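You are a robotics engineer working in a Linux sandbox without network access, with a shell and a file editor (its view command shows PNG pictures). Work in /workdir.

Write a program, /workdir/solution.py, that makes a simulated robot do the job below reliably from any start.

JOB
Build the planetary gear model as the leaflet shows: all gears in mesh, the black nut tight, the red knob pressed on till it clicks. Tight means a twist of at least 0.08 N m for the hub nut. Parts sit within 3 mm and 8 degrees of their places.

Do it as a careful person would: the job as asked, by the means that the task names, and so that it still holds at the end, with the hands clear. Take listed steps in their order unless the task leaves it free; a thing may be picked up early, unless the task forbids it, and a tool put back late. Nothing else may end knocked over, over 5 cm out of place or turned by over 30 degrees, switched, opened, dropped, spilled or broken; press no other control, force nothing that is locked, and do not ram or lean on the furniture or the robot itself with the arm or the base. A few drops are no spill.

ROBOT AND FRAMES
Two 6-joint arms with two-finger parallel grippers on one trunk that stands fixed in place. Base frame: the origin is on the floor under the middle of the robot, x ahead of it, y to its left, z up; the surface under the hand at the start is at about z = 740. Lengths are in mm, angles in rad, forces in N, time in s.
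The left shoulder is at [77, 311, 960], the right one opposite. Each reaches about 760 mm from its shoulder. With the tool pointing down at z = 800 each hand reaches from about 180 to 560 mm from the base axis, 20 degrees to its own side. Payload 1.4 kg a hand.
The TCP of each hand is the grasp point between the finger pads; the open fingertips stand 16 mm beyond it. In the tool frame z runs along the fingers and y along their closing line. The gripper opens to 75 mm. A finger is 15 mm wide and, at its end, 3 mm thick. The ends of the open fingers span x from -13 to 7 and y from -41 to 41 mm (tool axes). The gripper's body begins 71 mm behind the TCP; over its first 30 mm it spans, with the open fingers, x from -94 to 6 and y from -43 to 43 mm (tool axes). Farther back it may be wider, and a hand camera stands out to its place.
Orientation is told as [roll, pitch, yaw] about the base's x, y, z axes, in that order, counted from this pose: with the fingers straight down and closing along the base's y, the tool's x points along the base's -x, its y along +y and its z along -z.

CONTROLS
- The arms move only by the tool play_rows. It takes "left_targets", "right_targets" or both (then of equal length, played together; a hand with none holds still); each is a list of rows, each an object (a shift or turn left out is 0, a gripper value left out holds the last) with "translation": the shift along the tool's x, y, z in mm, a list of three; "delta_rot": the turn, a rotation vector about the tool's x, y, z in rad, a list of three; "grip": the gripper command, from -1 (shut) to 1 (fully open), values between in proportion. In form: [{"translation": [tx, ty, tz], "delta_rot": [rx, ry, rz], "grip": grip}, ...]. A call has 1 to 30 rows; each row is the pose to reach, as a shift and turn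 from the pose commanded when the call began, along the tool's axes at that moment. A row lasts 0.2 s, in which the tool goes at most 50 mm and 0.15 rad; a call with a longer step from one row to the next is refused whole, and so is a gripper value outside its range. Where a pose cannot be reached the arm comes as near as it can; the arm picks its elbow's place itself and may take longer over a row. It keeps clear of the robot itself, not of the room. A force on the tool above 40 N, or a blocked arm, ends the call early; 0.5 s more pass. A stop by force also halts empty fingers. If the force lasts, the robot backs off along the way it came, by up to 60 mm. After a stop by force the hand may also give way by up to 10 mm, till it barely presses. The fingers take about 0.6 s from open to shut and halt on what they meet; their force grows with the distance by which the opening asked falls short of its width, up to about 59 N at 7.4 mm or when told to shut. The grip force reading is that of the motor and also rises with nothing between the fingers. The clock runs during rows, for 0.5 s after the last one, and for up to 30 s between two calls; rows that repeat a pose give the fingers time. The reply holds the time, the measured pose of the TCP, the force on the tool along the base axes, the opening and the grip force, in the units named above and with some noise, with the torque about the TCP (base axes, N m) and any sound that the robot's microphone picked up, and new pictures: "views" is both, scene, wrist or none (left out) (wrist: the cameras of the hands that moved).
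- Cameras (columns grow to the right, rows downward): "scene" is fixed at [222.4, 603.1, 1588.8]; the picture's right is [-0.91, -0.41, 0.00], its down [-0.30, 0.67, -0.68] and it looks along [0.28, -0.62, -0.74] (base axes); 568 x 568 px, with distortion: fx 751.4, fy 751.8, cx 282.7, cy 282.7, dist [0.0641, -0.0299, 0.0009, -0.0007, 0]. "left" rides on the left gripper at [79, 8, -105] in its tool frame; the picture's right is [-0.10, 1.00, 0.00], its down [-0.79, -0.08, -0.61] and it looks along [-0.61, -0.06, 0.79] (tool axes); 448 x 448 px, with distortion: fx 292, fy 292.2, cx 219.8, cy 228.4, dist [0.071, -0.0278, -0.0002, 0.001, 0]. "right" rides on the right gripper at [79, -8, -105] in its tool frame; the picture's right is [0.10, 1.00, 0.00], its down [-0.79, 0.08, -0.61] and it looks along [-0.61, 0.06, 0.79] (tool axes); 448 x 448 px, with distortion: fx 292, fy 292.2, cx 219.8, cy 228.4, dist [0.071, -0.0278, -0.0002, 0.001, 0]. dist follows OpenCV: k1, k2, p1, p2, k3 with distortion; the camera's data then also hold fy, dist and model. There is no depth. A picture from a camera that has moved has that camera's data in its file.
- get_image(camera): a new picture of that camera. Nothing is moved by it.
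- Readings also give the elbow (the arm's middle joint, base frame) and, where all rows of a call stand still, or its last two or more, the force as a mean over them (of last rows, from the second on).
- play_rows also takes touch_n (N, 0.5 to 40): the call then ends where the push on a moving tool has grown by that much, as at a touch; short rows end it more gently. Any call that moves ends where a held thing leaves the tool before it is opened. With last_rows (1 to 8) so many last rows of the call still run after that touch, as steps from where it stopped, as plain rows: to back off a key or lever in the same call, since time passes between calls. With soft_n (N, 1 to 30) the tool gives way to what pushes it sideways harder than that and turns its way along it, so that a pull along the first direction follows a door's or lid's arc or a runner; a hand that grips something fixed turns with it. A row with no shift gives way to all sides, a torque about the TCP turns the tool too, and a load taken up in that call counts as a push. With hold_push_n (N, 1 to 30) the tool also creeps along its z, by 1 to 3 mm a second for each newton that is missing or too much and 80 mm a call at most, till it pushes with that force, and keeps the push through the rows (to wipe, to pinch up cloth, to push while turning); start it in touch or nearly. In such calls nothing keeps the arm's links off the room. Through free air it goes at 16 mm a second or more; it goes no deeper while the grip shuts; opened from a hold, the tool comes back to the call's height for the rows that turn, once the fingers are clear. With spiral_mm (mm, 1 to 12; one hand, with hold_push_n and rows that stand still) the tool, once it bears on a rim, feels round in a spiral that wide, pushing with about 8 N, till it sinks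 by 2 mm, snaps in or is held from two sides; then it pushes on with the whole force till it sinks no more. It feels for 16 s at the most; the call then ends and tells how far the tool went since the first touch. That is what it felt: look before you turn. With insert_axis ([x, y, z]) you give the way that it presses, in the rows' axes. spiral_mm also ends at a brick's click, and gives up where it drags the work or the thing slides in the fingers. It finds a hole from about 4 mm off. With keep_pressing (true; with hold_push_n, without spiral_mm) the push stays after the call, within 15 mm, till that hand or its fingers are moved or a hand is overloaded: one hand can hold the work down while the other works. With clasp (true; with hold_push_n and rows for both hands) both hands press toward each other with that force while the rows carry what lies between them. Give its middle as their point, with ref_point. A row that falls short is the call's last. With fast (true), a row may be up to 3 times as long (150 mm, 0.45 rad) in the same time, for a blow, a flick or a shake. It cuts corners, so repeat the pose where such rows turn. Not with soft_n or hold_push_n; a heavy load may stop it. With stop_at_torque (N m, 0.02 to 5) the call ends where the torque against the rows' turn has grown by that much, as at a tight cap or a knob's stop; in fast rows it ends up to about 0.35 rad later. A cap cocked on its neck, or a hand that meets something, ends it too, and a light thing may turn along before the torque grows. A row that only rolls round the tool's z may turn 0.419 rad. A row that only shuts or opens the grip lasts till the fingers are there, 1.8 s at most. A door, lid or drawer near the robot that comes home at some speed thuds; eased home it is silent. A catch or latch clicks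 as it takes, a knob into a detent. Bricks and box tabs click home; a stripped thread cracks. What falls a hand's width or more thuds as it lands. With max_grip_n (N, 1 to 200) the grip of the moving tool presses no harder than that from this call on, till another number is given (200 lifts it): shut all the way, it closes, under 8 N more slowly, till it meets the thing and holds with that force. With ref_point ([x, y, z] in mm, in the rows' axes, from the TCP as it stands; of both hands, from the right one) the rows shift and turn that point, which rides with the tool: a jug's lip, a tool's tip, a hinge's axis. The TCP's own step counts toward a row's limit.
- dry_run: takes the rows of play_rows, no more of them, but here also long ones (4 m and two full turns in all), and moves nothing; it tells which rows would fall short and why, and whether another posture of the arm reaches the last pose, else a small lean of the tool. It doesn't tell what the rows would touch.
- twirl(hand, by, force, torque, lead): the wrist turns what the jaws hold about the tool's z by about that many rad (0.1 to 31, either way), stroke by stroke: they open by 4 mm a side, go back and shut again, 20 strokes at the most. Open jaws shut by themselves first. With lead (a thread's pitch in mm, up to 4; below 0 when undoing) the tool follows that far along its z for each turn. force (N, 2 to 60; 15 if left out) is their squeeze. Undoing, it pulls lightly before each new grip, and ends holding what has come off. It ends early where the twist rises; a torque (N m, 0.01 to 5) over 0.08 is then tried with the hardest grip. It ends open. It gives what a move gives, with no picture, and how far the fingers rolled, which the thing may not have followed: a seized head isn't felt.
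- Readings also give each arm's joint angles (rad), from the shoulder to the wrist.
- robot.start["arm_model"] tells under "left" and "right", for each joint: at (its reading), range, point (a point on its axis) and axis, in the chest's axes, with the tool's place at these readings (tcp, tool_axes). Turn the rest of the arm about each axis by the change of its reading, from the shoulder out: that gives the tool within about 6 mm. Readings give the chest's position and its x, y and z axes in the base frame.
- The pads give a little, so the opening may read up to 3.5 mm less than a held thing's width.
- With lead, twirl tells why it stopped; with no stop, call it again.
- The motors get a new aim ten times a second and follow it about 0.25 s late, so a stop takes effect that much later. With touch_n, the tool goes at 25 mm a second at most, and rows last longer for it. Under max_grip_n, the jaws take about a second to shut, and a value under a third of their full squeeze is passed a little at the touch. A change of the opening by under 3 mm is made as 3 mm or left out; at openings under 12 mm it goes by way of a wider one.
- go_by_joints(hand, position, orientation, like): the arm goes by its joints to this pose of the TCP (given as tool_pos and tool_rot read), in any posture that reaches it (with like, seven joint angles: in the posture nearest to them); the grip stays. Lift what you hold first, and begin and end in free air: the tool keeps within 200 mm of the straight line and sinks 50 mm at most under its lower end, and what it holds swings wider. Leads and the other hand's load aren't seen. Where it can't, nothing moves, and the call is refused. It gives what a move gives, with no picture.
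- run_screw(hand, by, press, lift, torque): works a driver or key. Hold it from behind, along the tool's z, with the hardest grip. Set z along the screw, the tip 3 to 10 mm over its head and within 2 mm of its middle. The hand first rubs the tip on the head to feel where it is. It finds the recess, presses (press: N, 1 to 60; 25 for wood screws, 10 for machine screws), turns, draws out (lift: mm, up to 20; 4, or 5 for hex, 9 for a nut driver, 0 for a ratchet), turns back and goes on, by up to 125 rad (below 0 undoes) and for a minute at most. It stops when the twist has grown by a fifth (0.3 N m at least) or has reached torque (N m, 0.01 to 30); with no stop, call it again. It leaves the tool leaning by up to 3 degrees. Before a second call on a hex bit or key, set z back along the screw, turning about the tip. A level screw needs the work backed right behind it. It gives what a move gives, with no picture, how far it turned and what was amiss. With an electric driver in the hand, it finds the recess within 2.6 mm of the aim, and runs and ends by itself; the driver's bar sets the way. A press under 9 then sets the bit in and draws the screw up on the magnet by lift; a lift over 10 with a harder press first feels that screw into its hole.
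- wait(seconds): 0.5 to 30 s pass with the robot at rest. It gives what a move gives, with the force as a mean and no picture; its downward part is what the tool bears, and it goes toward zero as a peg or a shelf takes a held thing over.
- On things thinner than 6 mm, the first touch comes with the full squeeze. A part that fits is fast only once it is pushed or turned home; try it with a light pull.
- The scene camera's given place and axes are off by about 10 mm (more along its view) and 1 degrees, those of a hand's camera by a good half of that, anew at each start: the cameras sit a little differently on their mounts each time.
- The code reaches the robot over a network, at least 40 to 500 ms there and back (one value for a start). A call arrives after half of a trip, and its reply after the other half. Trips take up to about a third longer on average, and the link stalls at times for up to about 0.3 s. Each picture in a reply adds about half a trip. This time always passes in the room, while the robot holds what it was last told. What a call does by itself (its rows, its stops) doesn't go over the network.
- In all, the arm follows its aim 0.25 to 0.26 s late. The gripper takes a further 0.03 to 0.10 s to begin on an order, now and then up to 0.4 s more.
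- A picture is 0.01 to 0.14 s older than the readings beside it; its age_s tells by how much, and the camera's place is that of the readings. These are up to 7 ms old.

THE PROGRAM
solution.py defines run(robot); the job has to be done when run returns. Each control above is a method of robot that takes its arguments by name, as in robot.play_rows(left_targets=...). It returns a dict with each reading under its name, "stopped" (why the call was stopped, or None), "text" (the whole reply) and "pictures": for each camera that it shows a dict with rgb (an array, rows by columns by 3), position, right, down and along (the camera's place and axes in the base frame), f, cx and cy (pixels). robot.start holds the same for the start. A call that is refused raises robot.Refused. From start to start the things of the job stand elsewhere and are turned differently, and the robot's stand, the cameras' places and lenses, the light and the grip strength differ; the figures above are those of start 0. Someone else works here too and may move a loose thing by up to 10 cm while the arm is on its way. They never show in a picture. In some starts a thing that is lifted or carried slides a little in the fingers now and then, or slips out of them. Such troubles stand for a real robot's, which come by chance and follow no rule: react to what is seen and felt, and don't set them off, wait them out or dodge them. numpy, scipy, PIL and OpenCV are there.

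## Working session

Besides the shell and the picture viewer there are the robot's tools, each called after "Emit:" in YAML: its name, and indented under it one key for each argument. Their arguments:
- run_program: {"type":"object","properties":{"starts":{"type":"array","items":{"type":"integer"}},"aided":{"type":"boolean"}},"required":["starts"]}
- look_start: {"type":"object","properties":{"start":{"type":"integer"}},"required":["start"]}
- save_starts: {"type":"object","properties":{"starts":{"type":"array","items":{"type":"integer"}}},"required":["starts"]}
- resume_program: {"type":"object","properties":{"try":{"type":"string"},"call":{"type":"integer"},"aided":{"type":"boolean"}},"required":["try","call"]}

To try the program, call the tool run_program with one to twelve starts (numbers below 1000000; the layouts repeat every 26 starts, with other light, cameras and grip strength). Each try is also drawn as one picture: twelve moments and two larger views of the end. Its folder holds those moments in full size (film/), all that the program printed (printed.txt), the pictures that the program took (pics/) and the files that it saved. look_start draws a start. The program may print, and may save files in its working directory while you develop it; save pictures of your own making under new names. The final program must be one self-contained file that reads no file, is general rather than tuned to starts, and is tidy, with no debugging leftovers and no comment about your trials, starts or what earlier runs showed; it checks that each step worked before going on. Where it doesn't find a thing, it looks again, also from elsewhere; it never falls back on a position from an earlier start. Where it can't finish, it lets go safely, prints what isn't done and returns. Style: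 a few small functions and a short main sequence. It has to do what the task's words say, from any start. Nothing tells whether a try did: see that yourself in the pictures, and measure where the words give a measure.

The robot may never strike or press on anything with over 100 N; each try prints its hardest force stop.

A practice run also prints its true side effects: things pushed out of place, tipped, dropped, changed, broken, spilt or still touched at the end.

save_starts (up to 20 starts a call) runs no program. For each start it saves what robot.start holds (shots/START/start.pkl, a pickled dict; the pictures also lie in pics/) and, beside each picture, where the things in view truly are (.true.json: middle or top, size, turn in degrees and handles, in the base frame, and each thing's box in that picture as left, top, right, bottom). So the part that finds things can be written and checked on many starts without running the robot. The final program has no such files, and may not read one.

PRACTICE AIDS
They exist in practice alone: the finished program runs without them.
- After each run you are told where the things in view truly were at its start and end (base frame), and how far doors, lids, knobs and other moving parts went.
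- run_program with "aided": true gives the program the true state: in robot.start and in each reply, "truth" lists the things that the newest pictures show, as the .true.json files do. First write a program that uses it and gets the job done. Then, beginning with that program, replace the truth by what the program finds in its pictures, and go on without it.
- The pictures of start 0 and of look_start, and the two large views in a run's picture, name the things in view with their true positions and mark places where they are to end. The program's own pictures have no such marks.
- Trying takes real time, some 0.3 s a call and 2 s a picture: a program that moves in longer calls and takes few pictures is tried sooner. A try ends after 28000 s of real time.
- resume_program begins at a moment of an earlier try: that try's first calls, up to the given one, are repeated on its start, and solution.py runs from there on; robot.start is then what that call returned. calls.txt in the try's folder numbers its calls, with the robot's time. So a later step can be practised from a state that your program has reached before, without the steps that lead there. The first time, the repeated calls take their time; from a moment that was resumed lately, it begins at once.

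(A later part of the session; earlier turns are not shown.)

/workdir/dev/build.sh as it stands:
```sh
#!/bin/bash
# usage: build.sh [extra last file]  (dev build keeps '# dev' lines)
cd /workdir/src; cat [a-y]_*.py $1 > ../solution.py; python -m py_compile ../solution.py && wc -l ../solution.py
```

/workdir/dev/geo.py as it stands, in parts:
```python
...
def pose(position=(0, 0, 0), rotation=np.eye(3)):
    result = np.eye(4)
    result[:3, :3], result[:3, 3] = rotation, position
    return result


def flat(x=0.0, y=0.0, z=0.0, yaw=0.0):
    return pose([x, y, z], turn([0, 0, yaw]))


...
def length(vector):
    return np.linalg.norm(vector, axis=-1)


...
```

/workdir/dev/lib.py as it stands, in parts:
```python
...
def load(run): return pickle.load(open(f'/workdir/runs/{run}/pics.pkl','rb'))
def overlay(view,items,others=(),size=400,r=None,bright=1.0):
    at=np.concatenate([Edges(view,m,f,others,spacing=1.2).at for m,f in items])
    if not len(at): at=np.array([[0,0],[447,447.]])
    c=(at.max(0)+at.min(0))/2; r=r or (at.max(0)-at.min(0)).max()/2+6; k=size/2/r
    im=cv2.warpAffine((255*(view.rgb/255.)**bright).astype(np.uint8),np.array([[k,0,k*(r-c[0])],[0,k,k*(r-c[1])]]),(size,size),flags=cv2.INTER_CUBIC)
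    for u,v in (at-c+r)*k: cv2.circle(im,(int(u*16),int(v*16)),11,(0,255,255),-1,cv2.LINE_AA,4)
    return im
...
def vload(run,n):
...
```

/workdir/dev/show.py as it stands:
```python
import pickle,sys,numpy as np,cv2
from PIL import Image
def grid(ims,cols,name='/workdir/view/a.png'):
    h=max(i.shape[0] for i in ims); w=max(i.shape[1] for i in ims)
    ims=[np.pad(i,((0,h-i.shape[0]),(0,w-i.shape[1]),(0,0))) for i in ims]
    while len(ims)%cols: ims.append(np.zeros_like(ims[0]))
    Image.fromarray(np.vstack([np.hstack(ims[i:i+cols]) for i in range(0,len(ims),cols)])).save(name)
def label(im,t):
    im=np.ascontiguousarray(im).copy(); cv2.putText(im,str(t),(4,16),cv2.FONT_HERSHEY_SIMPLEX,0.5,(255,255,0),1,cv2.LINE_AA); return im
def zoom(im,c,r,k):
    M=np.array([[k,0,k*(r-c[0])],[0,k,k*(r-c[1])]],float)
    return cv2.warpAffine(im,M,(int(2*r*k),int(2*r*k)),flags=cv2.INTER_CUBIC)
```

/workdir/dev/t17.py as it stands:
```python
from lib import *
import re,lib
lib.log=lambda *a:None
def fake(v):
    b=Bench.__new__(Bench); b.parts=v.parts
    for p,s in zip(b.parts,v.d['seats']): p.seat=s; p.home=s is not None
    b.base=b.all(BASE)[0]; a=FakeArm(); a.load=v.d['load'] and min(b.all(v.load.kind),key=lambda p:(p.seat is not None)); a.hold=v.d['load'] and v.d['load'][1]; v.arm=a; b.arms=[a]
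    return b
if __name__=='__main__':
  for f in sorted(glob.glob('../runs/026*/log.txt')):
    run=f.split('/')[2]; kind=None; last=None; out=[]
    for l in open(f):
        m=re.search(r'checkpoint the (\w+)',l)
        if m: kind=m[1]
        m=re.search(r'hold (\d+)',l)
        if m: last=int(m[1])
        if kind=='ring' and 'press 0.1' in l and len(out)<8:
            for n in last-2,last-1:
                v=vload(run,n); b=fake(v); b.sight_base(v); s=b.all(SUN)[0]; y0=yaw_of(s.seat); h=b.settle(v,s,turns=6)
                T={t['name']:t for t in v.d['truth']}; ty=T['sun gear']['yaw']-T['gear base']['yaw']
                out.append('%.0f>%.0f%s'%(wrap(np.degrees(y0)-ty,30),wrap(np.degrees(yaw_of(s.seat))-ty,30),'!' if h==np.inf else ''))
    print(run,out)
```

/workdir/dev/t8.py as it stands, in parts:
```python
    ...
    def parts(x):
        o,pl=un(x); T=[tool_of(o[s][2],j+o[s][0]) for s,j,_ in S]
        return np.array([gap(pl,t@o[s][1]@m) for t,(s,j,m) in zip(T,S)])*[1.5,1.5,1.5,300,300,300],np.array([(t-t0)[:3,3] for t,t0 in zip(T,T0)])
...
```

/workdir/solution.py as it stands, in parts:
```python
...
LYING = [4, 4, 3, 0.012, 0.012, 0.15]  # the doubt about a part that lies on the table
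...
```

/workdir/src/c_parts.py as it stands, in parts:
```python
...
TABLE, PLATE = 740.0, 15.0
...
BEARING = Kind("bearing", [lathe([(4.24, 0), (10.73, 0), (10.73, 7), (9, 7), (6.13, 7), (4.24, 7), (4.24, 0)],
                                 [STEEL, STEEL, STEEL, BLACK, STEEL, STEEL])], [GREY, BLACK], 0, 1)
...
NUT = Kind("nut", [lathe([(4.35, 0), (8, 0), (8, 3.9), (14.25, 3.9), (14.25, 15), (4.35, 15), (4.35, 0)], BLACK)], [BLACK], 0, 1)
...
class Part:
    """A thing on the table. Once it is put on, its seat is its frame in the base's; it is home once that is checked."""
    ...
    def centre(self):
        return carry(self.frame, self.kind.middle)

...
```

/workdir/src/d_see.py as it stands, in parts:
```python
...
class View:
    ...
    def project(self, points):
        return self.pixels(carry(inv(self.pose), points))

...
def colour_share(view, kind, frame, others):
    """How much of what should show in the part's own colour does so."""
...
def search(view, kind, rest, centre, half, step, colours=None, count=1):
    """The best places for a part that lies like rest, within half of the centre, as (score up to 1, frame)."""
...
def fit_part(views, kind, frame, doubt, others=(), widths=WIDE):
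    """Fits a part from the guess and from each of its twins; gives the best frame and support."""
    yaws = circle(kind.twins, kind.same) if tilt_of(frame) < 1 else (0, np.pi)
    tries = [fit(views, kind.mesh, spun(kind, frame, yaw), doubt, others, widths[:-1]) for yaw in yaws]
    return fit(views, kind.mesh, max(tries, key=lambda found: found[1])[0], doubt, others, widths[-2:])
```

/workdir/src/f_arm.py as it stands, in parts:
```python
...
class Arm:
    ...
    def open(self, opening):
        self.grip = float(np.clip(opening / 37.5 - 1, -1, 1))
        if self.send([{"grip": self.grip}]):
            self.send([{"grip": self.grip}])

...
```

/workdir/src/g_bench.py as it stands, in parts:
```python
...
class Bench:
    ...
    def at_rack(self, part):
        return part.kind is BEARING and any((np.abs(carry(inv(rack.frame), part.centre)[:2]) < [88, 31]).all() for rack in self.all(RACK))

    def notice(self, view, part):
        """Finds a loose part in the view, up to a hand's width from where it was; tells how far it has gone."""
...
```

View /workdir/view/a.png

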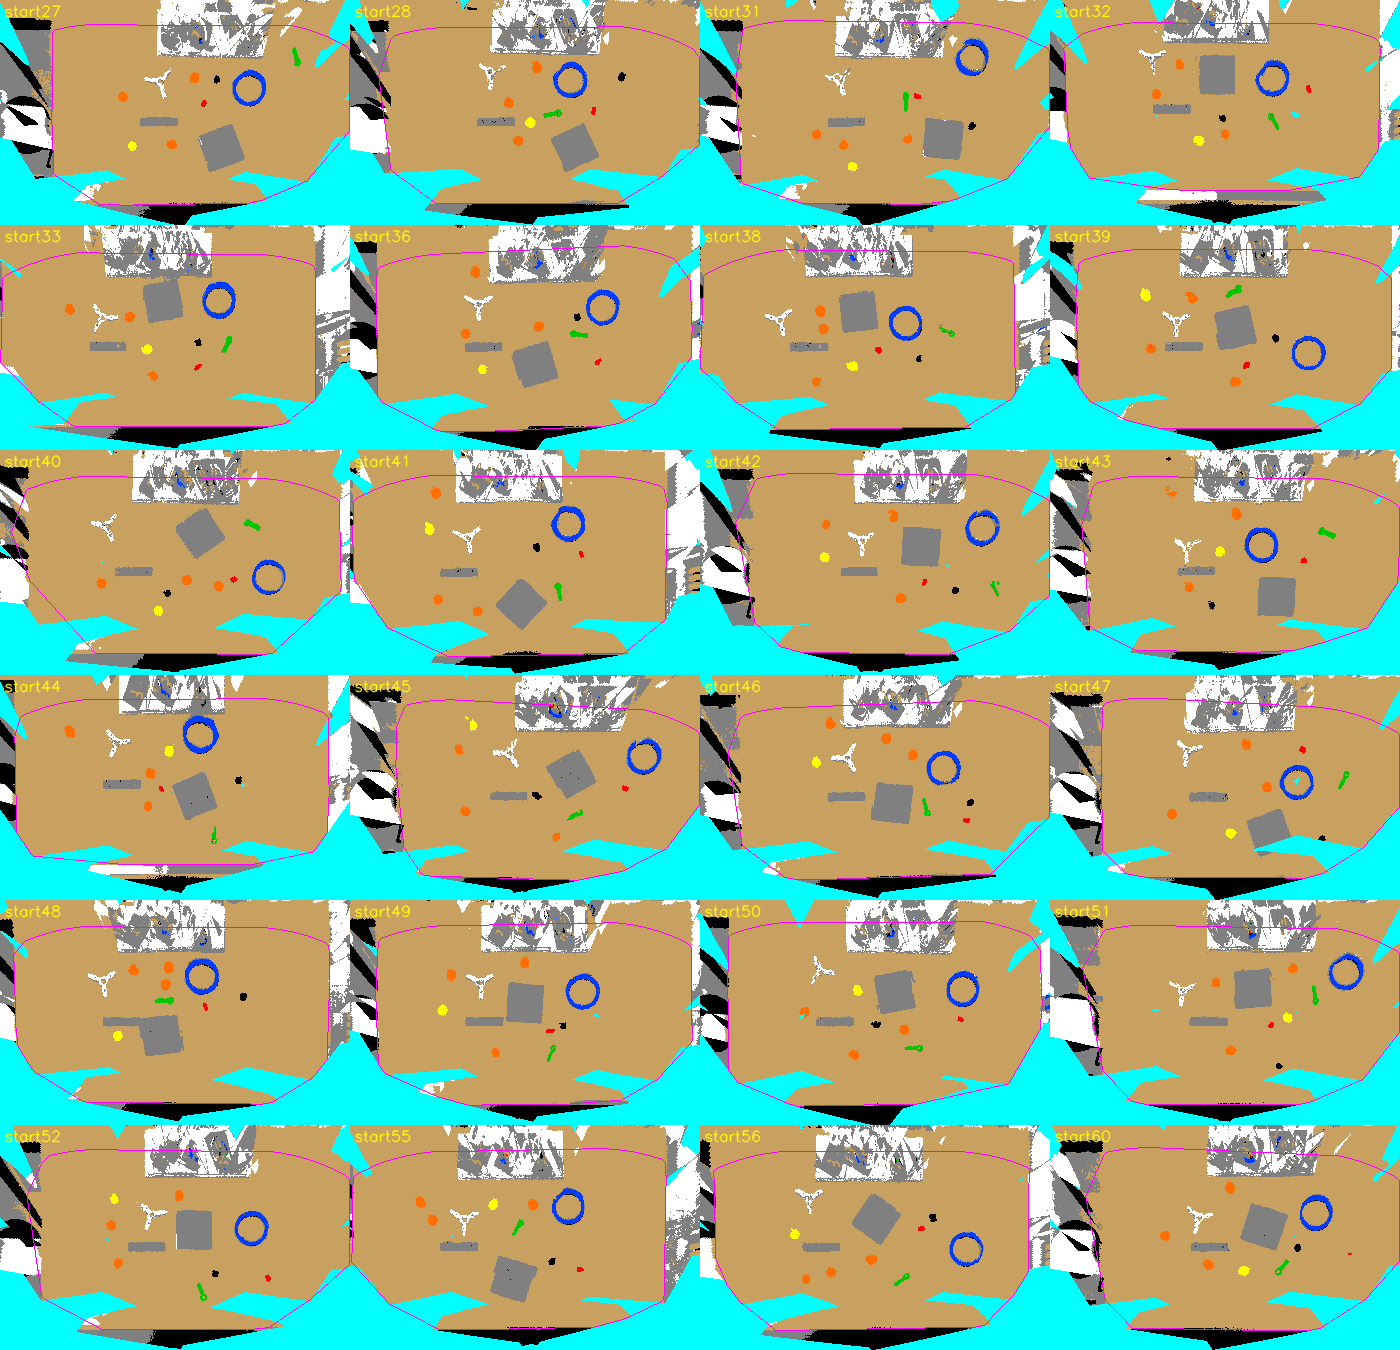

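```bash
cd /workdir/dev; cat > t23.py <<'EOF'
from t17 import *
import random
random.seed(1)
runs=[r[8:] for r in sorted(glob.glob('../runs/02[67]*'))]
fp=0;n=0;ims=[];tp=0
t0=time.time()
while time.time()-t0<400:
    run=random.choice(runs); N=len(glob.glob(f'../runs/{run}/v*.pkl')); k=random.randrange(30,N)
    v=vload(run,k); 
    if v.d['load'] or not v.d['truth']: continue
    b=fake(v); b.table=pickle.load(open(sorted(glob.glob(f'../runs/{run}/c0*.pkl'))[1],'rb'))['table']
    axis=v.pose[:3,:3]@[0,-0.3,1]; c=v.pose[:3,3]+axis*(TABLE-v.pose[2,3])/axis[2]
    p=Part(BEARING,flat(c[0]+random.uniform(-30,30),c[1]+random.uniform(-30,30),TABLE)); b.parts.append(p)
    if b.at_rack(p): continue
    n+=1
    if b.notice(v,p)<np.inf:
        d=min([length(np.array(t['centre'])[:2]-p.centre[:2]) for t in v.d['truth'] if 'ball' in t['name']]+[999])
        if d<15: tp+=1
        else: fp+=1
        print(run,k,p.centre,d); ims.append(label(overlay(v,[p.placed],size=200,r=50),'%s %d %d'%(run[9:],k,d)))
print(n,tp,fp)
if ims: grid(ims[:24],6)
EOF
python t23.py
```

```text
Traceback (most recent call last):
  File "/workdir/dev/t23.py", line 16, in <module>
    if b.notice(v,p)<np.inf:
       ~~~~~~~~^^^^^
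  File "src", line 963, in notice
  File "src", line 850, in within_reach
  File "src", line 850, in <genexpr>
AttributeError: 'FakeArm' object has no attribute 'foot'
```

```bash
cd /workdir/dev; sed -i 's/v.arm=a; b.arms=\[a\]/a.foot=v.d["foot"]; v.arm=a; b.arms=[a]/' t17.py; python t23.py
```

```text
026_start41 80 [763.88 191.82 743.1 ] 449.5097400645584
027_start44 137 [309.62 -39.91 744.58] 1.6533777453276837
026_start31 120 [620.44 137.25 742.71] 435.0829979080978
026_start40 196 [ 746.35 -148.93  740.05] 603.9066958158027
027_start48 134 [ 542.73 -272.1   744.9 ] 317.9173362050575
026_start43 67 [ 297.59 -137.33  743.33] 67.80089709752431
027_start48 157 [355.76 -52.29 744.13] 99.53047191973221
027_start52 63 [269.42 -19.16 743.74] 4.567987961049589
027_start44 83 [308.89 -31.03 743.98] 7.542236895827194
026_start31 161 [462.24  61.4  744.35] 309.01693558002074
027_start44 96 [310.49 -32.74 742.03] 6.283156898792652
026_start32 30 [945.84   7.28 742.4 ] 461.17025085445465
026_start32 30 [953.58   4.62 740.07] 469.34882112427715
027_start56 135 [317.93  48.84 741.9 ] 360.8369385165803
027_start51 131 [270.28 -15.95 743.55] 1.0834679030398386
027_start51 66 [267.1   -9.67 743.63] 7.878275812431261
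027_start47 425 [540.81 491.78 741.79] 916.6526396917028
026_start41 158 [380.03 200.71 742.6 ] 127.53827970839642
027_start44 47 [312.85 -33.92 742.98] 4.476984030426591
027_start49 144 [ 437.9  -145.72  745.2 ] 553.9748066808595
026_start32 30 [937.45   2.04 744.35] 455.0106329122838
026_start32 30 [967.1   -8.91 739.37] 486.61998354061876
026_start32 30 [932.67  -0.15 745.82] 451.2902226719291
026_start32 30 [968.84   0.18 741.56] 485.2228043983097
027_start51 147 [265.69 -11.5  743.84] 6.988764068101806
027_start44 74 [309.37 -31.36 743.62] 7.44542790869311
026_start36 183 [621.1  181.6  742.75] 297.3768145854227
026_start32 30 [954.23  -0.12 739.63] 471.52742298947607
026_start32 30 [968.76  -4.79 740.68] 486.7867756961011
027_start51 162 [265.45  -9.27 741.23] 8.971371548204829
027_start51 125 [265.31 -11.55 744.2 ] 7.195721159079783
027_start51 164 [266.64  -9.13 740.29] 8.559478153141105
027_start51 147 [265.83 -11.36 743.51] 7.015108512999264
027_start46 43 [288.79 -37.46 743.89] 1.325578293680381
026_start32 30 [945.39   7.56 742.29] 460.6511918304699
027_start44 117 [308.6  -38.48 744.9 ] 2.45124347501733
027_start46 69 [785.8  -79.44 742.41] 334.09919919170886
027_start44 53 [308.36 -40.68 743.87] 1.3650836548035847
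027_start46 69 [714.85 -67.62 742.46] 262.44092332991534
026_start38 138 [307.26  36.42 743.18] 416.583587369011
027_start50 40 [288.51  -9.1  743.75] 5.917353857008114
027_start52 155 [ 357.28 -159.33  741.94] 358.8306779939496
027_start51 164 [266.4  -11.99 745.37] 6.164234469406338
026_start32 30 [968.98  -5.04 740.4 ] 487.0748863401217
027_start51 155 [267.17 -11.77 745.74] 5.9488177261211765
026_start43 97 [ 297.35 -137.02  743.38] 69.03877188453713
027_start51 64 [267.47 -11.94 745.  ] 5.656732361734066
027_start52 154 [ 409.55 -408.58  743.83] 109.59954856109593
026_start42 155 [352.49 180.49 743.74] 70.78155279426551
027_start51 153 [270.44 -16.08 743.11] 1.0171751076916145
027_start51 147 [265.44 -12.07 745.34] 6.71465475057568
027_start60 154 [312.19  28.03 742.96] 139.9862757812095
026_start32 30 [968.31  -8.93 739.13] 487.7580501749431
026_start31 59 [313.93 -37.8  742.31] 1.5153868020808794
026_start32 30 [963.1  -12.65 740.57] 484.1659560969624
027_start51 153 [270.33 -15.84 743.58] 1.2085092607372445
027_start47 419 [534.95 491.79 741.67] 915.4564439597671
027_start51 78 [265.3  -11.53 744.07] 7.210749151369552
027_start51 162 [265.61  -9.86 742.71] 8.383369269789052
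027_start46 71 [715.22 -71.77 742.17] 263.12636781365114
027_start46 151 [ 437.23 -375.22  741.85] 263.69181736568703
026_start42 137 [ 376.92 -319.31  744.07] 393.8963300797967
027_start51 160 [267.79 -11.3  743.51] 6.115087397802699
027_start51 131 [270.33 -16.03 743.36] 1.0237969128440492
027_start44 62 [309.51 -30.91 743.38] 7.9138386388364035
027_start44 112 [309.44 -31.85 745.18] 7.040596358497416
026_start43 67 [ 297.88 -137.22  743.4 ] 67.59766413377115
027_start44 116 [308.65 -33.08 746.94] 5.593680959778523
2352 31 37
```

View /workdir/view/a.png

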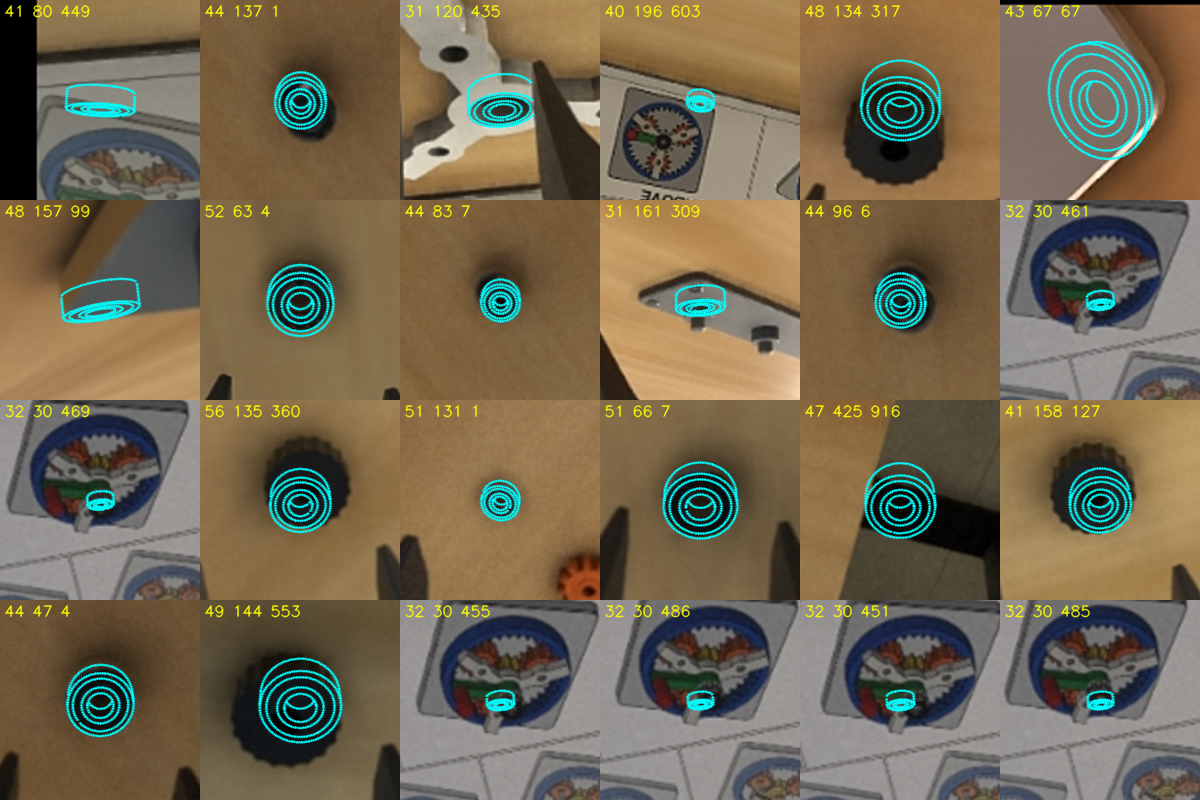

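```bash
cd /workdir/dev; cat > t24.py <<'EOF'
from t17 import *
import lib
L="""026_start41 80 763.88 191.82
027_start44 137 309.62 -39.91
026_start31 120 620.44 137.25
026_start40 196 746.35 -148.93
027_start48 134 542.73 -272.1
026_start43 67 297.59 -137.33
027_start48 157 355.76 -52.29
027_start52 63 269.42 -19.16
027_start44 83 308.89 -31.03
026_start31 161 462.24 61.4
026_start32 30 945.84 7.28
027_start56 135 317.93 48.84
027_start51 131 270.28 -15.95
027_start51 66 267.1 -9.67
027_start47 425 540.81 491.78
026_start41 158 380.03 200.71
027_start44 47 312.85 -33.92
027_start49 144 437.9 -145.72
026_start36 183 621.1 181.6
027_start51 162 265.45 -9.27
027_start46 43 288.79 -37.46
027_start46 69 785.8 -79.44
027_start44 53 308.36 -40.68
026_start38 138 307.26 36.42
027_start50 40 288.51 -9.1
027_start52 155 357.28 -159.33
027_start51 64 267.47 -11.94
027_start52 154 409.55 -408.58
026_start42 155 352.49 180.49
027_start60 154 312.19 28.03
026_start31 59 313.93 -37.8
027_start46 151 437.23 -375.22
026_start42 137 376.92 -319.31"""
out=[];ims=[]
for l in L.split('\n'):
    run,k,x,y=l.split(); v=vload(run,int(k)); b=fake(v)
    f,s=fit_part([v],BEARING,flat(float(x),float(y),TABLE),LYING); c=f[:3,3]
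    T=min(v.d['truth'],key=lambda t:length(np.array(t['centre'])[:2]-c[:2])-10*('ball' in t['name']))
    sc=search(v,BEARING,flat(z=TABLE),c,40,1.5)[0]; fn,sn=fit_part([v],NUT,flat(float(x),float(y),TABLE),LYING)
    out.append('%-14s %s %s d %.0f sup %.2f col %.2f score %.2f off %.0f  nut %.2f'%(T['name'],run,k,length(np.array(T['centre'])[:2]-c[:2]),s,colour_share(v,BEARING,f,[]),sc[0],length(sc[1][:2,3]-c[:2]),sn))
    if 'ball' in T['name']: ims.append(label(zoom(v.rgb,*v.project(c),35,300) if False else cv2.resize(cv2.getRectSubPix(v.rgb,(70,70),tuple(map(float,v.project(c)))),(280,280),interpolation=cv2.INTER_CUBIC),run[9:]+' '+k))
print('\n'.join(sorted(out))); grid(ims,5)
EOF
python t24.py
```

```text
ball bearing   026_start31 59 d 1 sup 0.54 col 1.00 score 0.69 off 1  nut 0.22
ball bearing   026_start42 155 d 71 sup 0.16 col 0.00 score 0.44 off 1  nut 0.20
ball bearing   026_start43 67 d 71 sup 0.18 col 0.00 score 0.45 off 3  nut 0.19
ball bearing   027_start44 137 d 1 sup 0.33 col 0.86 score 0.77 off 2  nut 0.27
ball bearing   027_start44 47 d 4 sup 0.28 col 1.00 score 0.74 off 1  nut 0.16
ball bearing   027_start44 53 d 2 sup 0.33 col 0.85 score 0.82 off 2  nut 0.28
ball bearing   027_start44 83 d 8 sup 0.55 col 0.67 score 0.80 off 3  nut 0.26
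ball bearing   027_start46 43 d 2 sup 0.49 col 1.00 score 0.70 off 1  nut 0.19
ball bearing   027_start48 157 d 96 sup 0.17 col 0.00 score 0.41 off 4  nut 0.16
ball bearing   027_start50 40 d 5 sup 0.46 col 1.00 score 0.70 off 1  nut 0.20
ball bearing   027_start51 131 d 1 sup 0.52 col 0.58 score 0.61 off 3  nut 0.20
ball bearing   027_start51 162 d 8 sup 0.40 col 1.00 score 0.63 off 3  nut 0.15
ball bearing   027_start51 64 d 6 sup 0.37 col 1.00 score 0.68 off 2  nut 0.18
ball bearing   027_start51 66 d 6 sup 0.33 col 1.00 score 0.71 off 2  nut 0.14
ball bearing   027_start52 63 d 4 sup 0.49 col 1.00 score 0.70 off 2  nut 0.20
crank knob     026_start31 161 d 149 sup 0.42 col 0.37 score 0.44 off 13  nut 0.32
crank knob     027_start47 425 d 811 sup 0.14 col 1.00 score 0.48 off 4  nut 0.15
hub nut        026_start38 138 d 3 sup 0.15 col 0.99 score 0.58 off 12  nut 0.54
hub nut        026_start41 158 d 6 sup 0.15 col 1.00 score 0.70 off 7  nut 0.60
hub nut        026_start42 137 d 6 sup 0.16 col 0.98 score 0.63 off 13  nut 0.54
hub nut        027_start46 151 d 4 sup 0.12 col 1.00 score 0.68 off 7  nut 0.57
hub nut        027_start48 134 d 10 sup 0.18 col 1.00 score 0.62 off 7  nut 0.59
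hub nut        027_start49 144 d 8 sup 0.12 col 0.99 score 0.64 off 4  nut 0.47
hub nut        027_start52 155 d 5 sup 0.12 col 0.96 score 0.68 off 6  nut 0.55
hub nut        027_start56 135 d 9 sup 0.11 col 0.94 score 0.67 off 5  nut 0.54
hub nut        027_start60 154 d 9 sup 0.16 col 1.00 score 0.70 off 5  nut 0.54
leaflet        026_start32 30 d 85 sup 0.56 col 0.91 score 0.36 off 28  nut 0.53
leaflet        026_start40 196 d 132 sup 0.52 col 0.00 score 0.36 off 36  nut 0.48
leaflet        026_start41 80 d 148 sup 0.54 col 0.00 score 0.28 off 15  nut 0.44
leaflet        027_start46 69 d 47 sup 0.47 col 0.08 score 0.33 off 4  nut 0.32
planet gear    027_start52 154 d 61 sup 0.16 col 0.00 score 0.42 off 3  nut 0.18
three-armed keeper 026_start31 120 d 8 sup 0.42 col 0.55 score 0.33 off 1  nut 0.19
three-armed keeper 026_start36 183 d 11 sup 0.28 col 0.96 score 0.42 off 10  nut 0.21
```

View /workdir/view/a.png

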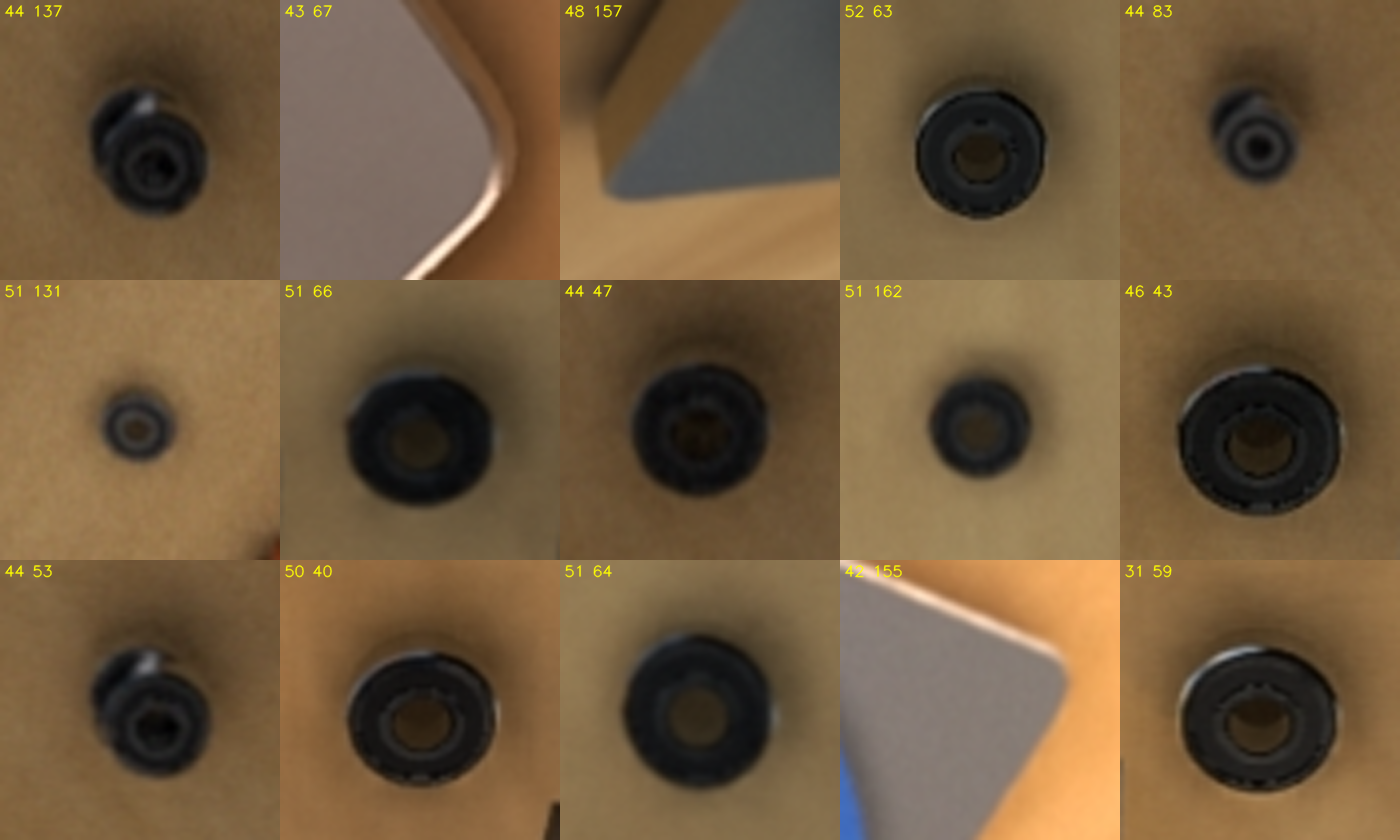

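```bash
cd /workdir; dev/build.sh; df -h /workdir | tail -1; du -sh runs
```

```text
1711 ../solution.py
/dev/vda        252G   11G   71G  13% /
8.8G	runs
```

Emit:
run_program:
  starts: [44,45,47,51,53,54,57,58,59,61,63,66]
  aided: true

```text
start 44: the program ran to its end; ended at 1893 s after 869 calls; force stops 0; side effects: none; picture: runs/028_start44/film.png
truly, at the start (base frame, mm): gear base middle [455.0, -80.0, 772.0], turned -69.0 degrees; ball bearing middle [510.0, 262.0, 755.0], turned -90.0 degrees; planet gear middle [419.0, 102.0, 748.0], turned 34.0 degrees; ball bearing middle [510.0, 210.0, 755.0], turned -90.0 degrees; planet gear middle [547.0, 97.0, 748.0], turned -172.0 degrees; ball bearing middle [510.0, 158.0, 755.0], turned -90.0 degrees; planet gear middle [713.0, 410.0, 748.0], turned 154.0 degrees; sun gear middle [634.0, 21.0, 758.0], turned -14.0 degrees; ring gear middle [695.0, -100.0, 747.0], turned -91.0 degrees; three-armed keeper middle [658.0, 234.0, 744.0], turned 67.0 degrees; crank arm middle [305.0, -160.0, 750.0], turned -3.0 degrees; hub nut middle [521.0, -254.0, 747.0], turned -102.0 degrees; crank knob middle [486.0, 52.0, 749.0], turned 47.0 degrees
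truly, at the end (base frame, mm): gear base middle [411.0, -380.0, 772.0], turned -90.0 degrees; planet gear middle [447.0, -380.0, 763.0], turned -15.0 degrees; planet gear middle [393.0, -349.0, 763.0], turned -46.0 degrees; planet gear middle [393.0, -412.0, 763.0], turned -46.0 degrees; sun gear middle [411.0, -380.0, 772.0], turned -76.0 degrees; ring gear middle [411.0, -381.0, 761.0], turned -136.0 degrees; three-armed keeper middle [424.0, -380.0, 775.0], turned -91.0 degrees; crank arm middle [433.0, -387.0, 790.0], turned -18.0 degrees; hub nut middle [411.0, -380.0, 799.0], turned -119.0 degrees; crank knob middle [461.0, -396.0, 802.0], turned 72.0 degrees
The model is built.

start 45: the program ran to its end; ended at 1608 s after 811 calls; force stops 0; side effects: none; picture: runs/028_start45/film.png
truly, at the start (base frame, mm): gear base middle [539.0, -188.0, 772.0], turned 30.0 degrees; ball bearing middle [460.0, 112.0, 755.0], turned -90.0 degrees; planet gear middle [298.0, -128.0, 748.0], turned -130.0 degrees; ball bearing middle [460.0, 60.0, 755.0], turned -90.0 degrees; planet gear middle [401.0, 237.0, 748.0], turned 103.0 degrees; ball bearing middle [460.0, 8.0, 755.0], turned -90.0 degrees; planet gear middle [645.0, 258.0, 748.0], turned 115.0 degrees; sun gear middle [734.0, 200.0, 758.0], turned 147.0 degrees; ring gear middle [614.0, -469.0, 747.0], turned -84.0 degrees; three-armed keeper middle [617.0, 59.0, 744.0], turned 122.0 degrees; crank arm middle [385.0, -200.0, 750.0], turned 122.0 degrees; hub nut middle [460.0, -50.0, 747.0], turned 18.0 degrees; crank knob middle [489.0, -398.0, 749.0], turned -114.0 degrees
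truly, at the end (base frame, mm): gear base middle [332.0, -480.0, 772.0], turned 30.0 degrees; planet gear middle [313.0, -448.0, 763.0], turned 130.0 degrees; planet gear middle [313.0, -511.0, 763.0], turned -51.0 degrees; planet gear middle [367.0, -480.0, 763.0], turned -49.0 degrees; sun gear middle [332.0, -480.0, 772.0], turned 48.0 degrees; ring gear middle [331.0, -480.0, 761.0], turned 153.0 degrees; three-armed keeper middle [325.0, -469.0, 775.0], turned 30.0 degrees; crank arm middle [309.0, -475.0, 790.0], turned 167.0 degrees; hub nut middle [332.0, -480.0, 799.0], turned 21.0 degrees; crank knob middle [280.0, -468.0, 802.0], turned -104.0 degrees
The model is built.

start 47: the program ran to its end; ended at 1641 s after 788 calls; force stops 0; side effects: none; picture: runs/028_start47/film.png
truly, at the start (base frame, mm): gear base middle [317.0, -180.0, 772.0], turned -160.0 degrees; ball bearing middle [460.0, 112.0, 755.0], turned -90.0 degrees; planet gear middle [664.0, -91.0, 748.0], turned -66.0 degrees; ball bearing middle [460.0, 59.0, 755.0], turned -85.0 degrees; planet gear middle [390.0, 203.0, 748.0], turned 31.0 degrees; ball bearing middle [456.0, -6.0, 752.0], turned -89.0 degrees; planet gear middle [498.0, -173.0, 748.0], turned -156.0 degrees; sun gear middle [314.0, -26.0, 758.0], turned 99.0 degrees; ring gear middle [514.0, -291.0, 747.0], turned -79.0 degrees; three-armed keeper middle [628.0, 141.0, 744.0], turned 75.0 degrees; crank arm middle [525.0, -474.0, 750.0], turned 155.0 degrees; hub nut middle [292.0, -389.0, 747.0], turned 88.0 degrees; crank knob middle [644.0, -313.0, 749.0], turned 63.0 degrees
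truly, at the end (base frame, mm): gear base middle [352.0, -161.0, 772.0], turned -151.0 degrees; planet gear middle [370.0, -129.0, 763.0], turned 11.0 degrees; planet gear middle [316.0, -160.0, 763.0], turned -111.0 degrees; planet gear middle [370.0, -192.0, 763.0], turned -141.0 degrees; sun gear middle [352.0, -161.0, 772.0], turned 80.0 degrees; ring gear middle [351.0, -160.0, 761.0], turned -67.0 degrees; three-armed keeper middle [359.0, -149.0, 775.0], turned -31.0 degrees; crank arm middle [329.0, -169.0, 790.0], turned -160.0 degrees
The model is built.

start 51: the program ran to its end; ended at 1686 s after 782 calls; force stops 0; side effects: none; picture: runs/028_start51/film.png
truly, at the start (base frame, mm): gear base middle [581.0, -114.0, 772.0], turned -84.0 degrees; ball bearing middle [460.0, 112.0, 755.0], turned -90.0 degrees; planet gear middle [609.0, 31.0, 748.0], turned 54.0 degrees; ball bearing middle [460.0, 60.0, 755.0], turned -90.0 degrees; planet gear middle [344.0, -28.0, 748.0], turned 151.0 degrees; ball bearing middle [460.0, 8.0, 755.0], turned -90.0 degrees; planet gear middle [669.0, -273.0, 748.0], turned 158.0 degrees; sun gear middle [473.0, -254.0, 758.0], turned -158.0 degrees; ring gear middle [651.0, -479.0, 747.0], turned 10.0 degrees; three-armed keeper middle [567.0, 167.0, 744.0], turned 82.0 degrees; crank arm middle [564.0, -360.0, 750.0], turned 9.0 degrees; hub nut middle [285.0, -218.0, 747.0], turned 156.0 degrees; crank knob middle [445.0, -190.0, 749.0], turned -29.0 degrees
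truly, at the end (base frame, mm): gear base middle [367.0, -456.0, 772.0], turned -122.0 degrees; planet gear middle [335.0, -473.0, 763.0], turned -109.0 degrees; planet gear middle [369.0, -419.0, 763.0], turned 162.0 degrees; planet gear middle [398.0, -475.0, 763.0], turned 100.0 degrees; sun gear middle [368.0, -455.0, 772.0], turned 165.0 degrees; ring gear middle [367.0, -456.0, 761.0], turned 62.0 degrees; three-armed keeper middle [367.0, -442.0, 775.0], turned -2.0 degrees; crank arm middle [391.0, -461.0, 790.0], turned -15.0 degrees; hub nut middle [367.0, -456.0, 799.0], turned 64.0 degrees; crank knob middle [419.0, -468.0, 802.0], turned -103.0 degrees
The model is built.

start 53: the program ran to its end; ended at 2032 s after 880 calls; force stops 0; side effects: none; picture: runs/028_start53/film.png
truly, at the start (base frame, mm): gear base middle [354.0, -185.0, 772.0], turned -160.0 degrees; ball bearing middle [460.0, 112.0, 755.0], turned -90.0 degrees; planet gear middle [630.0, -82.0, 748.0], turned 90.0 degrees; ball bearing middle [460.0, 60.0, 755.0], turned -90.0 degrees; planet gear middle [559.0, 204.0, 748.0], turned -173.0 degrees; ball bearing middle [460.0, 8.0, 755.0], turned -90.0 degrees; planet gear middle [369.0, 7.0, 748.0], turned -162.0 degrees; sun gear middle [363.0, 162.0, 758.0], turned 169.0 degrees; ring gear middle [587.0, -298.0, 747.0], turned 30.0 degrees; three-armed keeper middle [601.0, 50.0, 744.0], turned 107.0 degrees; crank arm middle [712.0, -482.0, 750.0], turned 15.0 degrees; hub nut middle [625.0, -170.0, 747.0], turned 130.0 degrees; crank knob middle [528.0, -121.0, 749.0], turned 139.0 degrees
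truly, at the end (base frame, mm): gear base middle [353.0, -187.0, 772.0], turned -160.0 degrees; planet gear middle [317.0, -180.0, 763.0], turned 65.0 degrees; planet gear middle [376.0, -159.0, 763.0], turned 35.0 degrees; planet gear middle [365.0, -221.0, 763.0], turned 124.0 degrees; sun gear middle [353.0, -187.0, 772.0], turned 94.0 degrees; ring gear middle [352.0, -187.0, 761.0], turned -5.0 degrees; three-armed keeper middle [340.0, -185.0, 775.0], turned 80.0 degrees; crank arm middle [373.0, -174.0, 790.0], turned 33.0 degrees; hub nut middle [353.0, -187.0, 799.0], turned 121.0 degrees; crank knob middle [397.0, -159.0, 802.0], turned 100.0 degrees
The model is built.

start 54: the program ran to its end; ended at 1664 s after 831 calls; force stops 0; side effects: none; picture: runs/028_start54/film.png
truly, at the start (base frame, mm): gear base middle [355.0, -198.0, 772.0], turned 115.0 degrees; ball bearing middle [460.0, 162.0, 755.0], turned -90.0 degrees; planet gear middle [382.0, 20.0, 748.0], turned 52.0 degrees; ball bearing middle [460.0, 126.0, 752.0], turned -92.0 degrees; planet gear middle [670.0, -52.0, 748.0], turned -171.0 degrees; ball bearing middle [467.0, 79.0, 748.0], turned -84.0 degrees; planet gear middle [533.0, 59.0, 748.0], turned 7.0 degrees; sun gear middle [455.0, -27.0, 758.0], turned 113.0 degrees; ring gear middle [619.0, -185.0, 747.0], turned -19.0 degrees; three-armed keeper middle [636.0, 127.0, 744.0], turned 83.0 degrees; crank arm middle [488.0, -113.0, 750.0], turned 100.0 degrees; hub nut middle [631.0, -384.0, 747.0], turned 114.0 degrees; crank knob middle [499.0, -275.0, 749.0], turned 172.0 degrees
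truly, at the end (base frame, mm): gear base middle [355.0, -196.0, 772.0], turned 110.0 degrees; planet gear middle [321.0, -209.0, 763.0], turned 95.0 degrees; planet gear middle [361.0, -161.0, 763.0], turned -114.0 degrees; planet gear middle [383.0, -219.0, 763.0], turned -112.0 degrees; sun gear middle [355.0, -197.0, 772.0], turned 152.0 degrees; ring gear middle [355.0, -196.0, 761.0], turned 56.0 degrees; three-armed keeper middle [365.0, -205.0, 775.0], turned -130.0 degrees; crank arm middle [375.0, -184.0, 790.0], turned 32.0 degrees; hub nut middle [355.0, -196.0, 799.0], turned 132.0 degrees; crank knob middle [400.0, -168.0, 802.0], turned 92.0 degrees
The model is built.

start 57: the program ran to its end; ended at 1565 s after 762 calls; force stops 0; side effects: none; picture: runs/028_start57/film.png
truly, at the start (base frame, mm): gear base middle [388.0, -272.0, 772.0], turned 85.0 degrees; ball bearing middle [460.0, 162.0, 755.0], turned -90.0 degrees; planet gear middle [366.0, 120.0, 748.0], turned -129.0 degrees; ball bearing middle [460.0, 110.0, 755.0], turned -90.0 degrees; planet gear middle [411.0, 230.0, 748.0], turned -111.0 degrees; ball bearing middle [460.0, 58.0, 755.0], turned -90.0 degrees; planet gear middle [390.0, -134.0, 748.0], turned -164.0 degrees; sun gear middle [284.0, 87.0, 758.0], turned 94.0 degrees; ring gear middle [708.0, -388.0, 747.0], turned 29.0 degrees; three-armed keeper middle [612.0, 133.0, 744.0], turned 105.0 degrees; crank arm middle [535.0, -126.0, 750.0], turned 179.0 degrees; hub nut middle [440.0, -386.0, 747.0], turned -98.0 degrees; crank knob middle [555.0, -172.0, 749.0], turned -110.0 degrees
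truly, at the end (base frame, mm): gear base middle [388.0, -272.0, 772.0], turned 85.0 degrees; planet gear middle [403.0, -305.0, 763.0], turned -143.0 degrees; planet gear middle [408.0, -243.0, 763.0], turned 159.0 degrees; planet gear middle [352.0, -269.0, 763.0], turned -171.0 degrees; sun gear middle [388.0, -272.0, 772.0], turned 43.0 degrees; ring gear middle [388.0, -272.0, 761.0], turned 19.0 degrees; three-armed keeper middle [375.0, -271.0, 775.0], turned 84.0 degrees; crank arm middle [365.0, -265.0, 791.0], turned 163.0 degrees; hub nut middle [388.0, -272.0, 799.0], turned -43.0 degrees; crank knob middle [338.0, -256.0, 803.0], turned -138.0 degrees
The model is built.

start 58: the program ran to its end; ended at 1593 s after 794 calls; force stops 0; side effects: none; picture: runs/028_start58/film.png
truly, at the start (base frame, mm): gear base middle [635.0, 28.0, 772.0], turned 0.0 degrees; ball bearing middle [515.0, 248.0, 752.0], turned -90.0 degrees; planet gear middle [683.0, 175.0, 748.0], turned -73.0 degrees; ball bearing middle [510.0, 210.0, 755.0], turned -90.0 degrees; planet gear middle [566.0, 270.0, 748.0], turned -92.0 degrees; ball bearing middle [510.0, 158.0, 755.0], turned -90.0 degrees; planet gear middle [410.0, -3.0, 748.0], turned 54.0 degrees; sun gear middle [384.0, 95.0, 758.0], turned -4.0 degrees; ring gear middle [627.0, -191.0, 747.0], turned -165.0 degrees; three-armed keeper middle [691.0, 280.0, 744.0], turned 91.0 degrees; crank arm middle [461.0, -198.0, 750.0], turned -149.0 degrees; hub nut middle [473.0, 3.0, 747.0], turned -32.0 degrees; crank knob middle [585.0, -334.0, 749.0], turned -163.0 degrees
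truly, at the end (base frame, mm): gear base middle [396.0, 430.0, 772.0], turned 95.0 degrees; planet gear middle [417.0, 400.0, 763.0], turned -131.0 degrees; planet gear middle [360.0, 427.0, 763.0], turned -131.0 degrees; planet gear middle [412.0, 462.0, 763.0], turned 108.0 degrees; sun gear middle [396.0, 430.0, 772.0], turned 19.0 degrees; ring gear middle [396.0, 430.0, 761.0], turned 50.0 degrees; three-armed keeper middle [383.0, 429.0, 776.0], turned 95.0 degrees; crank arm middle [418.0, 437.0, 790.0], turned 17.0 degrees; hub nut middle [396.0, 430.0, 799.0], turned -58.0 degrees; crank knob middle [446.0, 445.0, 802.0], turned -73.0 degrees
The model is built.

start 59: the program ran to its end; ended at 1594 s after 797 calls; force stops 0; side effects: none; picture: runs/028_start59/film.png
truly, at the start (base frame, mm): gear base middle [629.0, 42.0, 772.0], turned -79.0 degrees; ball bearing middle [460.0, 312.0, 755.0], turned -90.0 degrees; planet gear middle [605.0, 414.0, 748.0], turned -142.0 degrees; ball bearing middle [460.0, 260.0, 755.0], turned -90.0 degrees; planet gear middle [341.0, 80.0, 748.0], turned 36.0 degrees; ball bearing middle [460.0, 208.0, 755.0], turned -90.0 degrees; planet gear middle [574.0, 178.0, 748.0], turned -83.0 degrees; sun gear middle [447.0, 100.0, 758.0], turned -31.0 degrees; ring gear middle [639.0, -178.0, 747.0], turned -94.0 degrees; three-armed keeper middle [560.0, 292.0, 744.0], turned 61.0 degrees; crank arm middle [467.0, -209.0, 750.0], turned 153.0 degrees; hub nut middle [472.0, -96.0, 747.0], turned -174.0 degrees; crank knob middle [376.0, -89.0, 749.0], turned 131.0 degrees
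truly, at the end (base frame, mm): gear base middle [419.0, 472.0, 772.0], turned -36.0 degrees; planet gear middle [441.0, 501.0, 763.0], turned -112.0 degrees; planet gear middle [434.0, 439.0, 763.0], turned 9.0 degrees; planet gear middle [383.0, 477.0, 763.0], turned -53.0 degrees; sun gear middle [420.0, 473.0, 772.0], turned 38.0 degrees; ring gear middle [420.0, 472.0, 761.0], turned 88.0 degrees; three-armed keeper middle [427.0, 483.0, 775.0], turned -36.0 degrees; crank arm middle [401.0, 458.0, 790.0], turned -142.0 degrees; hub nut middle [419.0, 472.0, 799.0], turned -69.0 degrees; crank knob middle [378.0, 440.0, 802.0], turned -67.0 degrees
The model is built.

start 61: the program ran to its end; ended at 2515 s after 1289 calls; force stops 0; side effects: none; picture: runs/028_start61/film.png
truly, at the start (base frame, mm): gear base middle [607.0, -52.0, 772.0], turned -13.0 degrees; ball bearing middle [460.0, 162.0, 755.0], turned -90.0 degrees; planet gear middle [353.0, 239.0, 748.0], turned -137.0 degrees; ball bearing middle [460.0, 110.0, 755.0], turned -90.0 degrees; planet gear middle [424.0, -11.0, 748.0], turned -24.0 degrees; ball bearing middle [460.0, 58.0, 755.0], turned -90.0 degrees; planet gear middle [453.0, -225.0, 748.0], turned 61.0 degrees; sun gear middle [292.0, 20.0, 758.0], turned 48.0 degrees; ring gear middle [578.0, -320.0, 747.0], turned -71.0 degrees; three-armed keeper middle [660.0, 161.0, 744.0], turned 84.0 degrees; crank arm middle [616.0, -194.0, 750.0], turned 1.0 degrees; hub nut middle [422.0, -127.0, 747.0], turned 164.0 degrees; crank knob middle [421.0, -347.0, 749.0], turned 88.0 degrees
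truly, at the end (base frame, mm): gear base middle [607.0, -52.0, 772.0], turned -13.0 degrees; ball bearing middle [460.0, 162.0, 755.0], turned -90.0 degrees; planet gear middle [353.0, 239.0, 748.0], turned -137.0 degrees; ball bearing middle [460.0, 110.0, 755.0], turned -90.0 degrees; planet gear middle [424.0, -11.0, 748.0], turned -24.0 degrees; ball bearing middle [460.0, 58.0, 755.0], turned -90.0 degrees; planet gear middle [453.0, -225.0, 748.0], turned 61.0 degrees; sun gear middle [292.0, 20.0, 758.0], turned 48.0 degrees; ring gear middle [578.0, -320.0, 747.0], turned -71.0 degrees; three-armed keeper middle [660.0, 161.0, 744.0], turned 84.0 degrees; crank arm middle [616.0, -194.0, 750.0], turned 1.0 degrees; hub nut middle [422.0, -127.0, 747.0], turned 164.0 degrees; crank knob middle [421.0, -347.0, 749.0], turned 88.0 degrees
Stopped: the base wasn't found. Not done: the parts found, the bearing put on, the bearing put on, the bearing put on, the planet put on, the planet put on, the planet put on, the sun put on, the ring put on, the keeper put on, the crank put on, the nut put on, the nut tightened, the knob put on

start 63: the program ran to its end; ended at 1676 s after 845 calls; force stops 0; side effects: none; picture: runs/028_start63/film.png
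truly, at the start (base frame, mm): gear base middle [591.0, -135.0, 772.0], turned 130.0 degrees; ball bearing middle [460.0, 112.0, 755.0], turned -90.0 degrees; planet gear middle [352.0, 59.0, 748.0], turned -162.0 degrees; ball bearing middle [460.0, 60.0, 755.0], turned -90.0 degrees; planet gear middle [340.0, -51.0, 748.0], turned 67.0 degrees; ball bearing middle [460.0, 8.0, 755.0], turned -90.0 degrees; planet gear middle [519.0, 190.0, 748.0], turned -179.0 degrees; sun gear middle [730.0, 121.0, 758.0], turned 72.0 degrees; ring gear middle [581.0, -375.0, 747.0], turned -71.0 degrees; three-armed keeper middle [602.0, 80.0, 744.0], turned 90.0 degrees; crank arm middle [374.0, -392.0, 750.0], turned 118.0 degrees; hub nut middle [378.0, -154.0, 747.0], turned -117.0 degrees; crank knob middle [436.0, -360.0, 749.0], turned -171.0 degrees
truly, at the end (base frame, mm): gear base middle [329.0, 213.0, 772.0], turned 151.0 degrees; planet gear middle [311.0, 181.0, 763.0], turned 168.0 degrees; planet gear middle [311.0, 244.0, 763.0], turned -164.0 degrees; planet gear middle [365.0, 213.0, 763.0], turned -133.0 degrees; sun gear middle [329.0, 213.0, 772.0], turned 16.0 degrees; ring gear middle [330.0, 212.0, 761.0], turned 65.0 degrees; three-armed keeper middle [323.0, 224.0, 775.0], turned 30.0 degrees; crank arm middle [311.0, 229.0, 790.0], turned 138.0 degrees; hub nut middle [329.0, 213.0, 799.0], turned -58.0 degrees; crank knob middle [290.0, 248.0, 802.0], turned 92.0 degrees
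The model is built.

start 66: the program ran to its end; ended at 1681 s after 777 calls; force stops 0; side effects: none; picture: runs/028_start66/film.png
truly, at the start (base frame, mm): gear base middle [602.0, -103.0, 772.0], turned 35.0 degrees; ball bearing middle [460.0, 212.0, 755.0], turned -90.0 degrees; planet gear middle [413.0, 288.0, 748.0], turned 172.0 degrees; ball bearing middle [460.0, 160.0, 755.0], turned -90.0 degrees; planet gear middle [402.0, -176.0, 748.0], turned -102.0 degrees; ball bearing middle [460.0, 108.0, 755.0], turned -90.0 degrees; planet gear middle [427.0, -46.0, 748.0], turned 115.0 degrees; sun gear middle [305.0, 62.0, 758.0], turned -19.0 degrees; ring gear middle [436.0, -373.0, 747.0], turned 31.0 degrees; three-armed keeper middle [624.0, 262.0, 744.0], turned 109.0 degrees; crank arm middle [645.0, -308.0, 750.0], turned -116.0 degrees; hub nut middle [374.0, 26.0, 747.0], turned -96.0 degrees; crank knob middle [427.0, -237.0, 749.0], turned 110.0 degrees
truly, at the end (base frame, mm): gear base middle [372.0, 456.0, 772.0], turned 151.0 degrees; planet gear middle [354.0, 424.0, 763.0], turned 75.0 degrees; planet gear middle [353.0, 487.0, 763.0], turned 107.0 degrees; planet gear middle [408.0, 457.0, 763.0], turned 106.0 degrees; sun gear middle [372.0, 456.0, 772.0], turned -41.0 degrees; ring gear middle [372.0, 456.0, 761.0], turned -134.0 degrees; three-armed keeper middle [365.0, 467.0, 775.0], turned 31.0 degrees; crank arm middle [394.0, 465.0, 790.0], turned 21.0 degrees; hub nut middle [372.0, 456.0, 799.0], turned -80.0 degrees; crank knob middle [421.0, 475.0, 802.0], turned -69.0 degrees
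The model is built.
```

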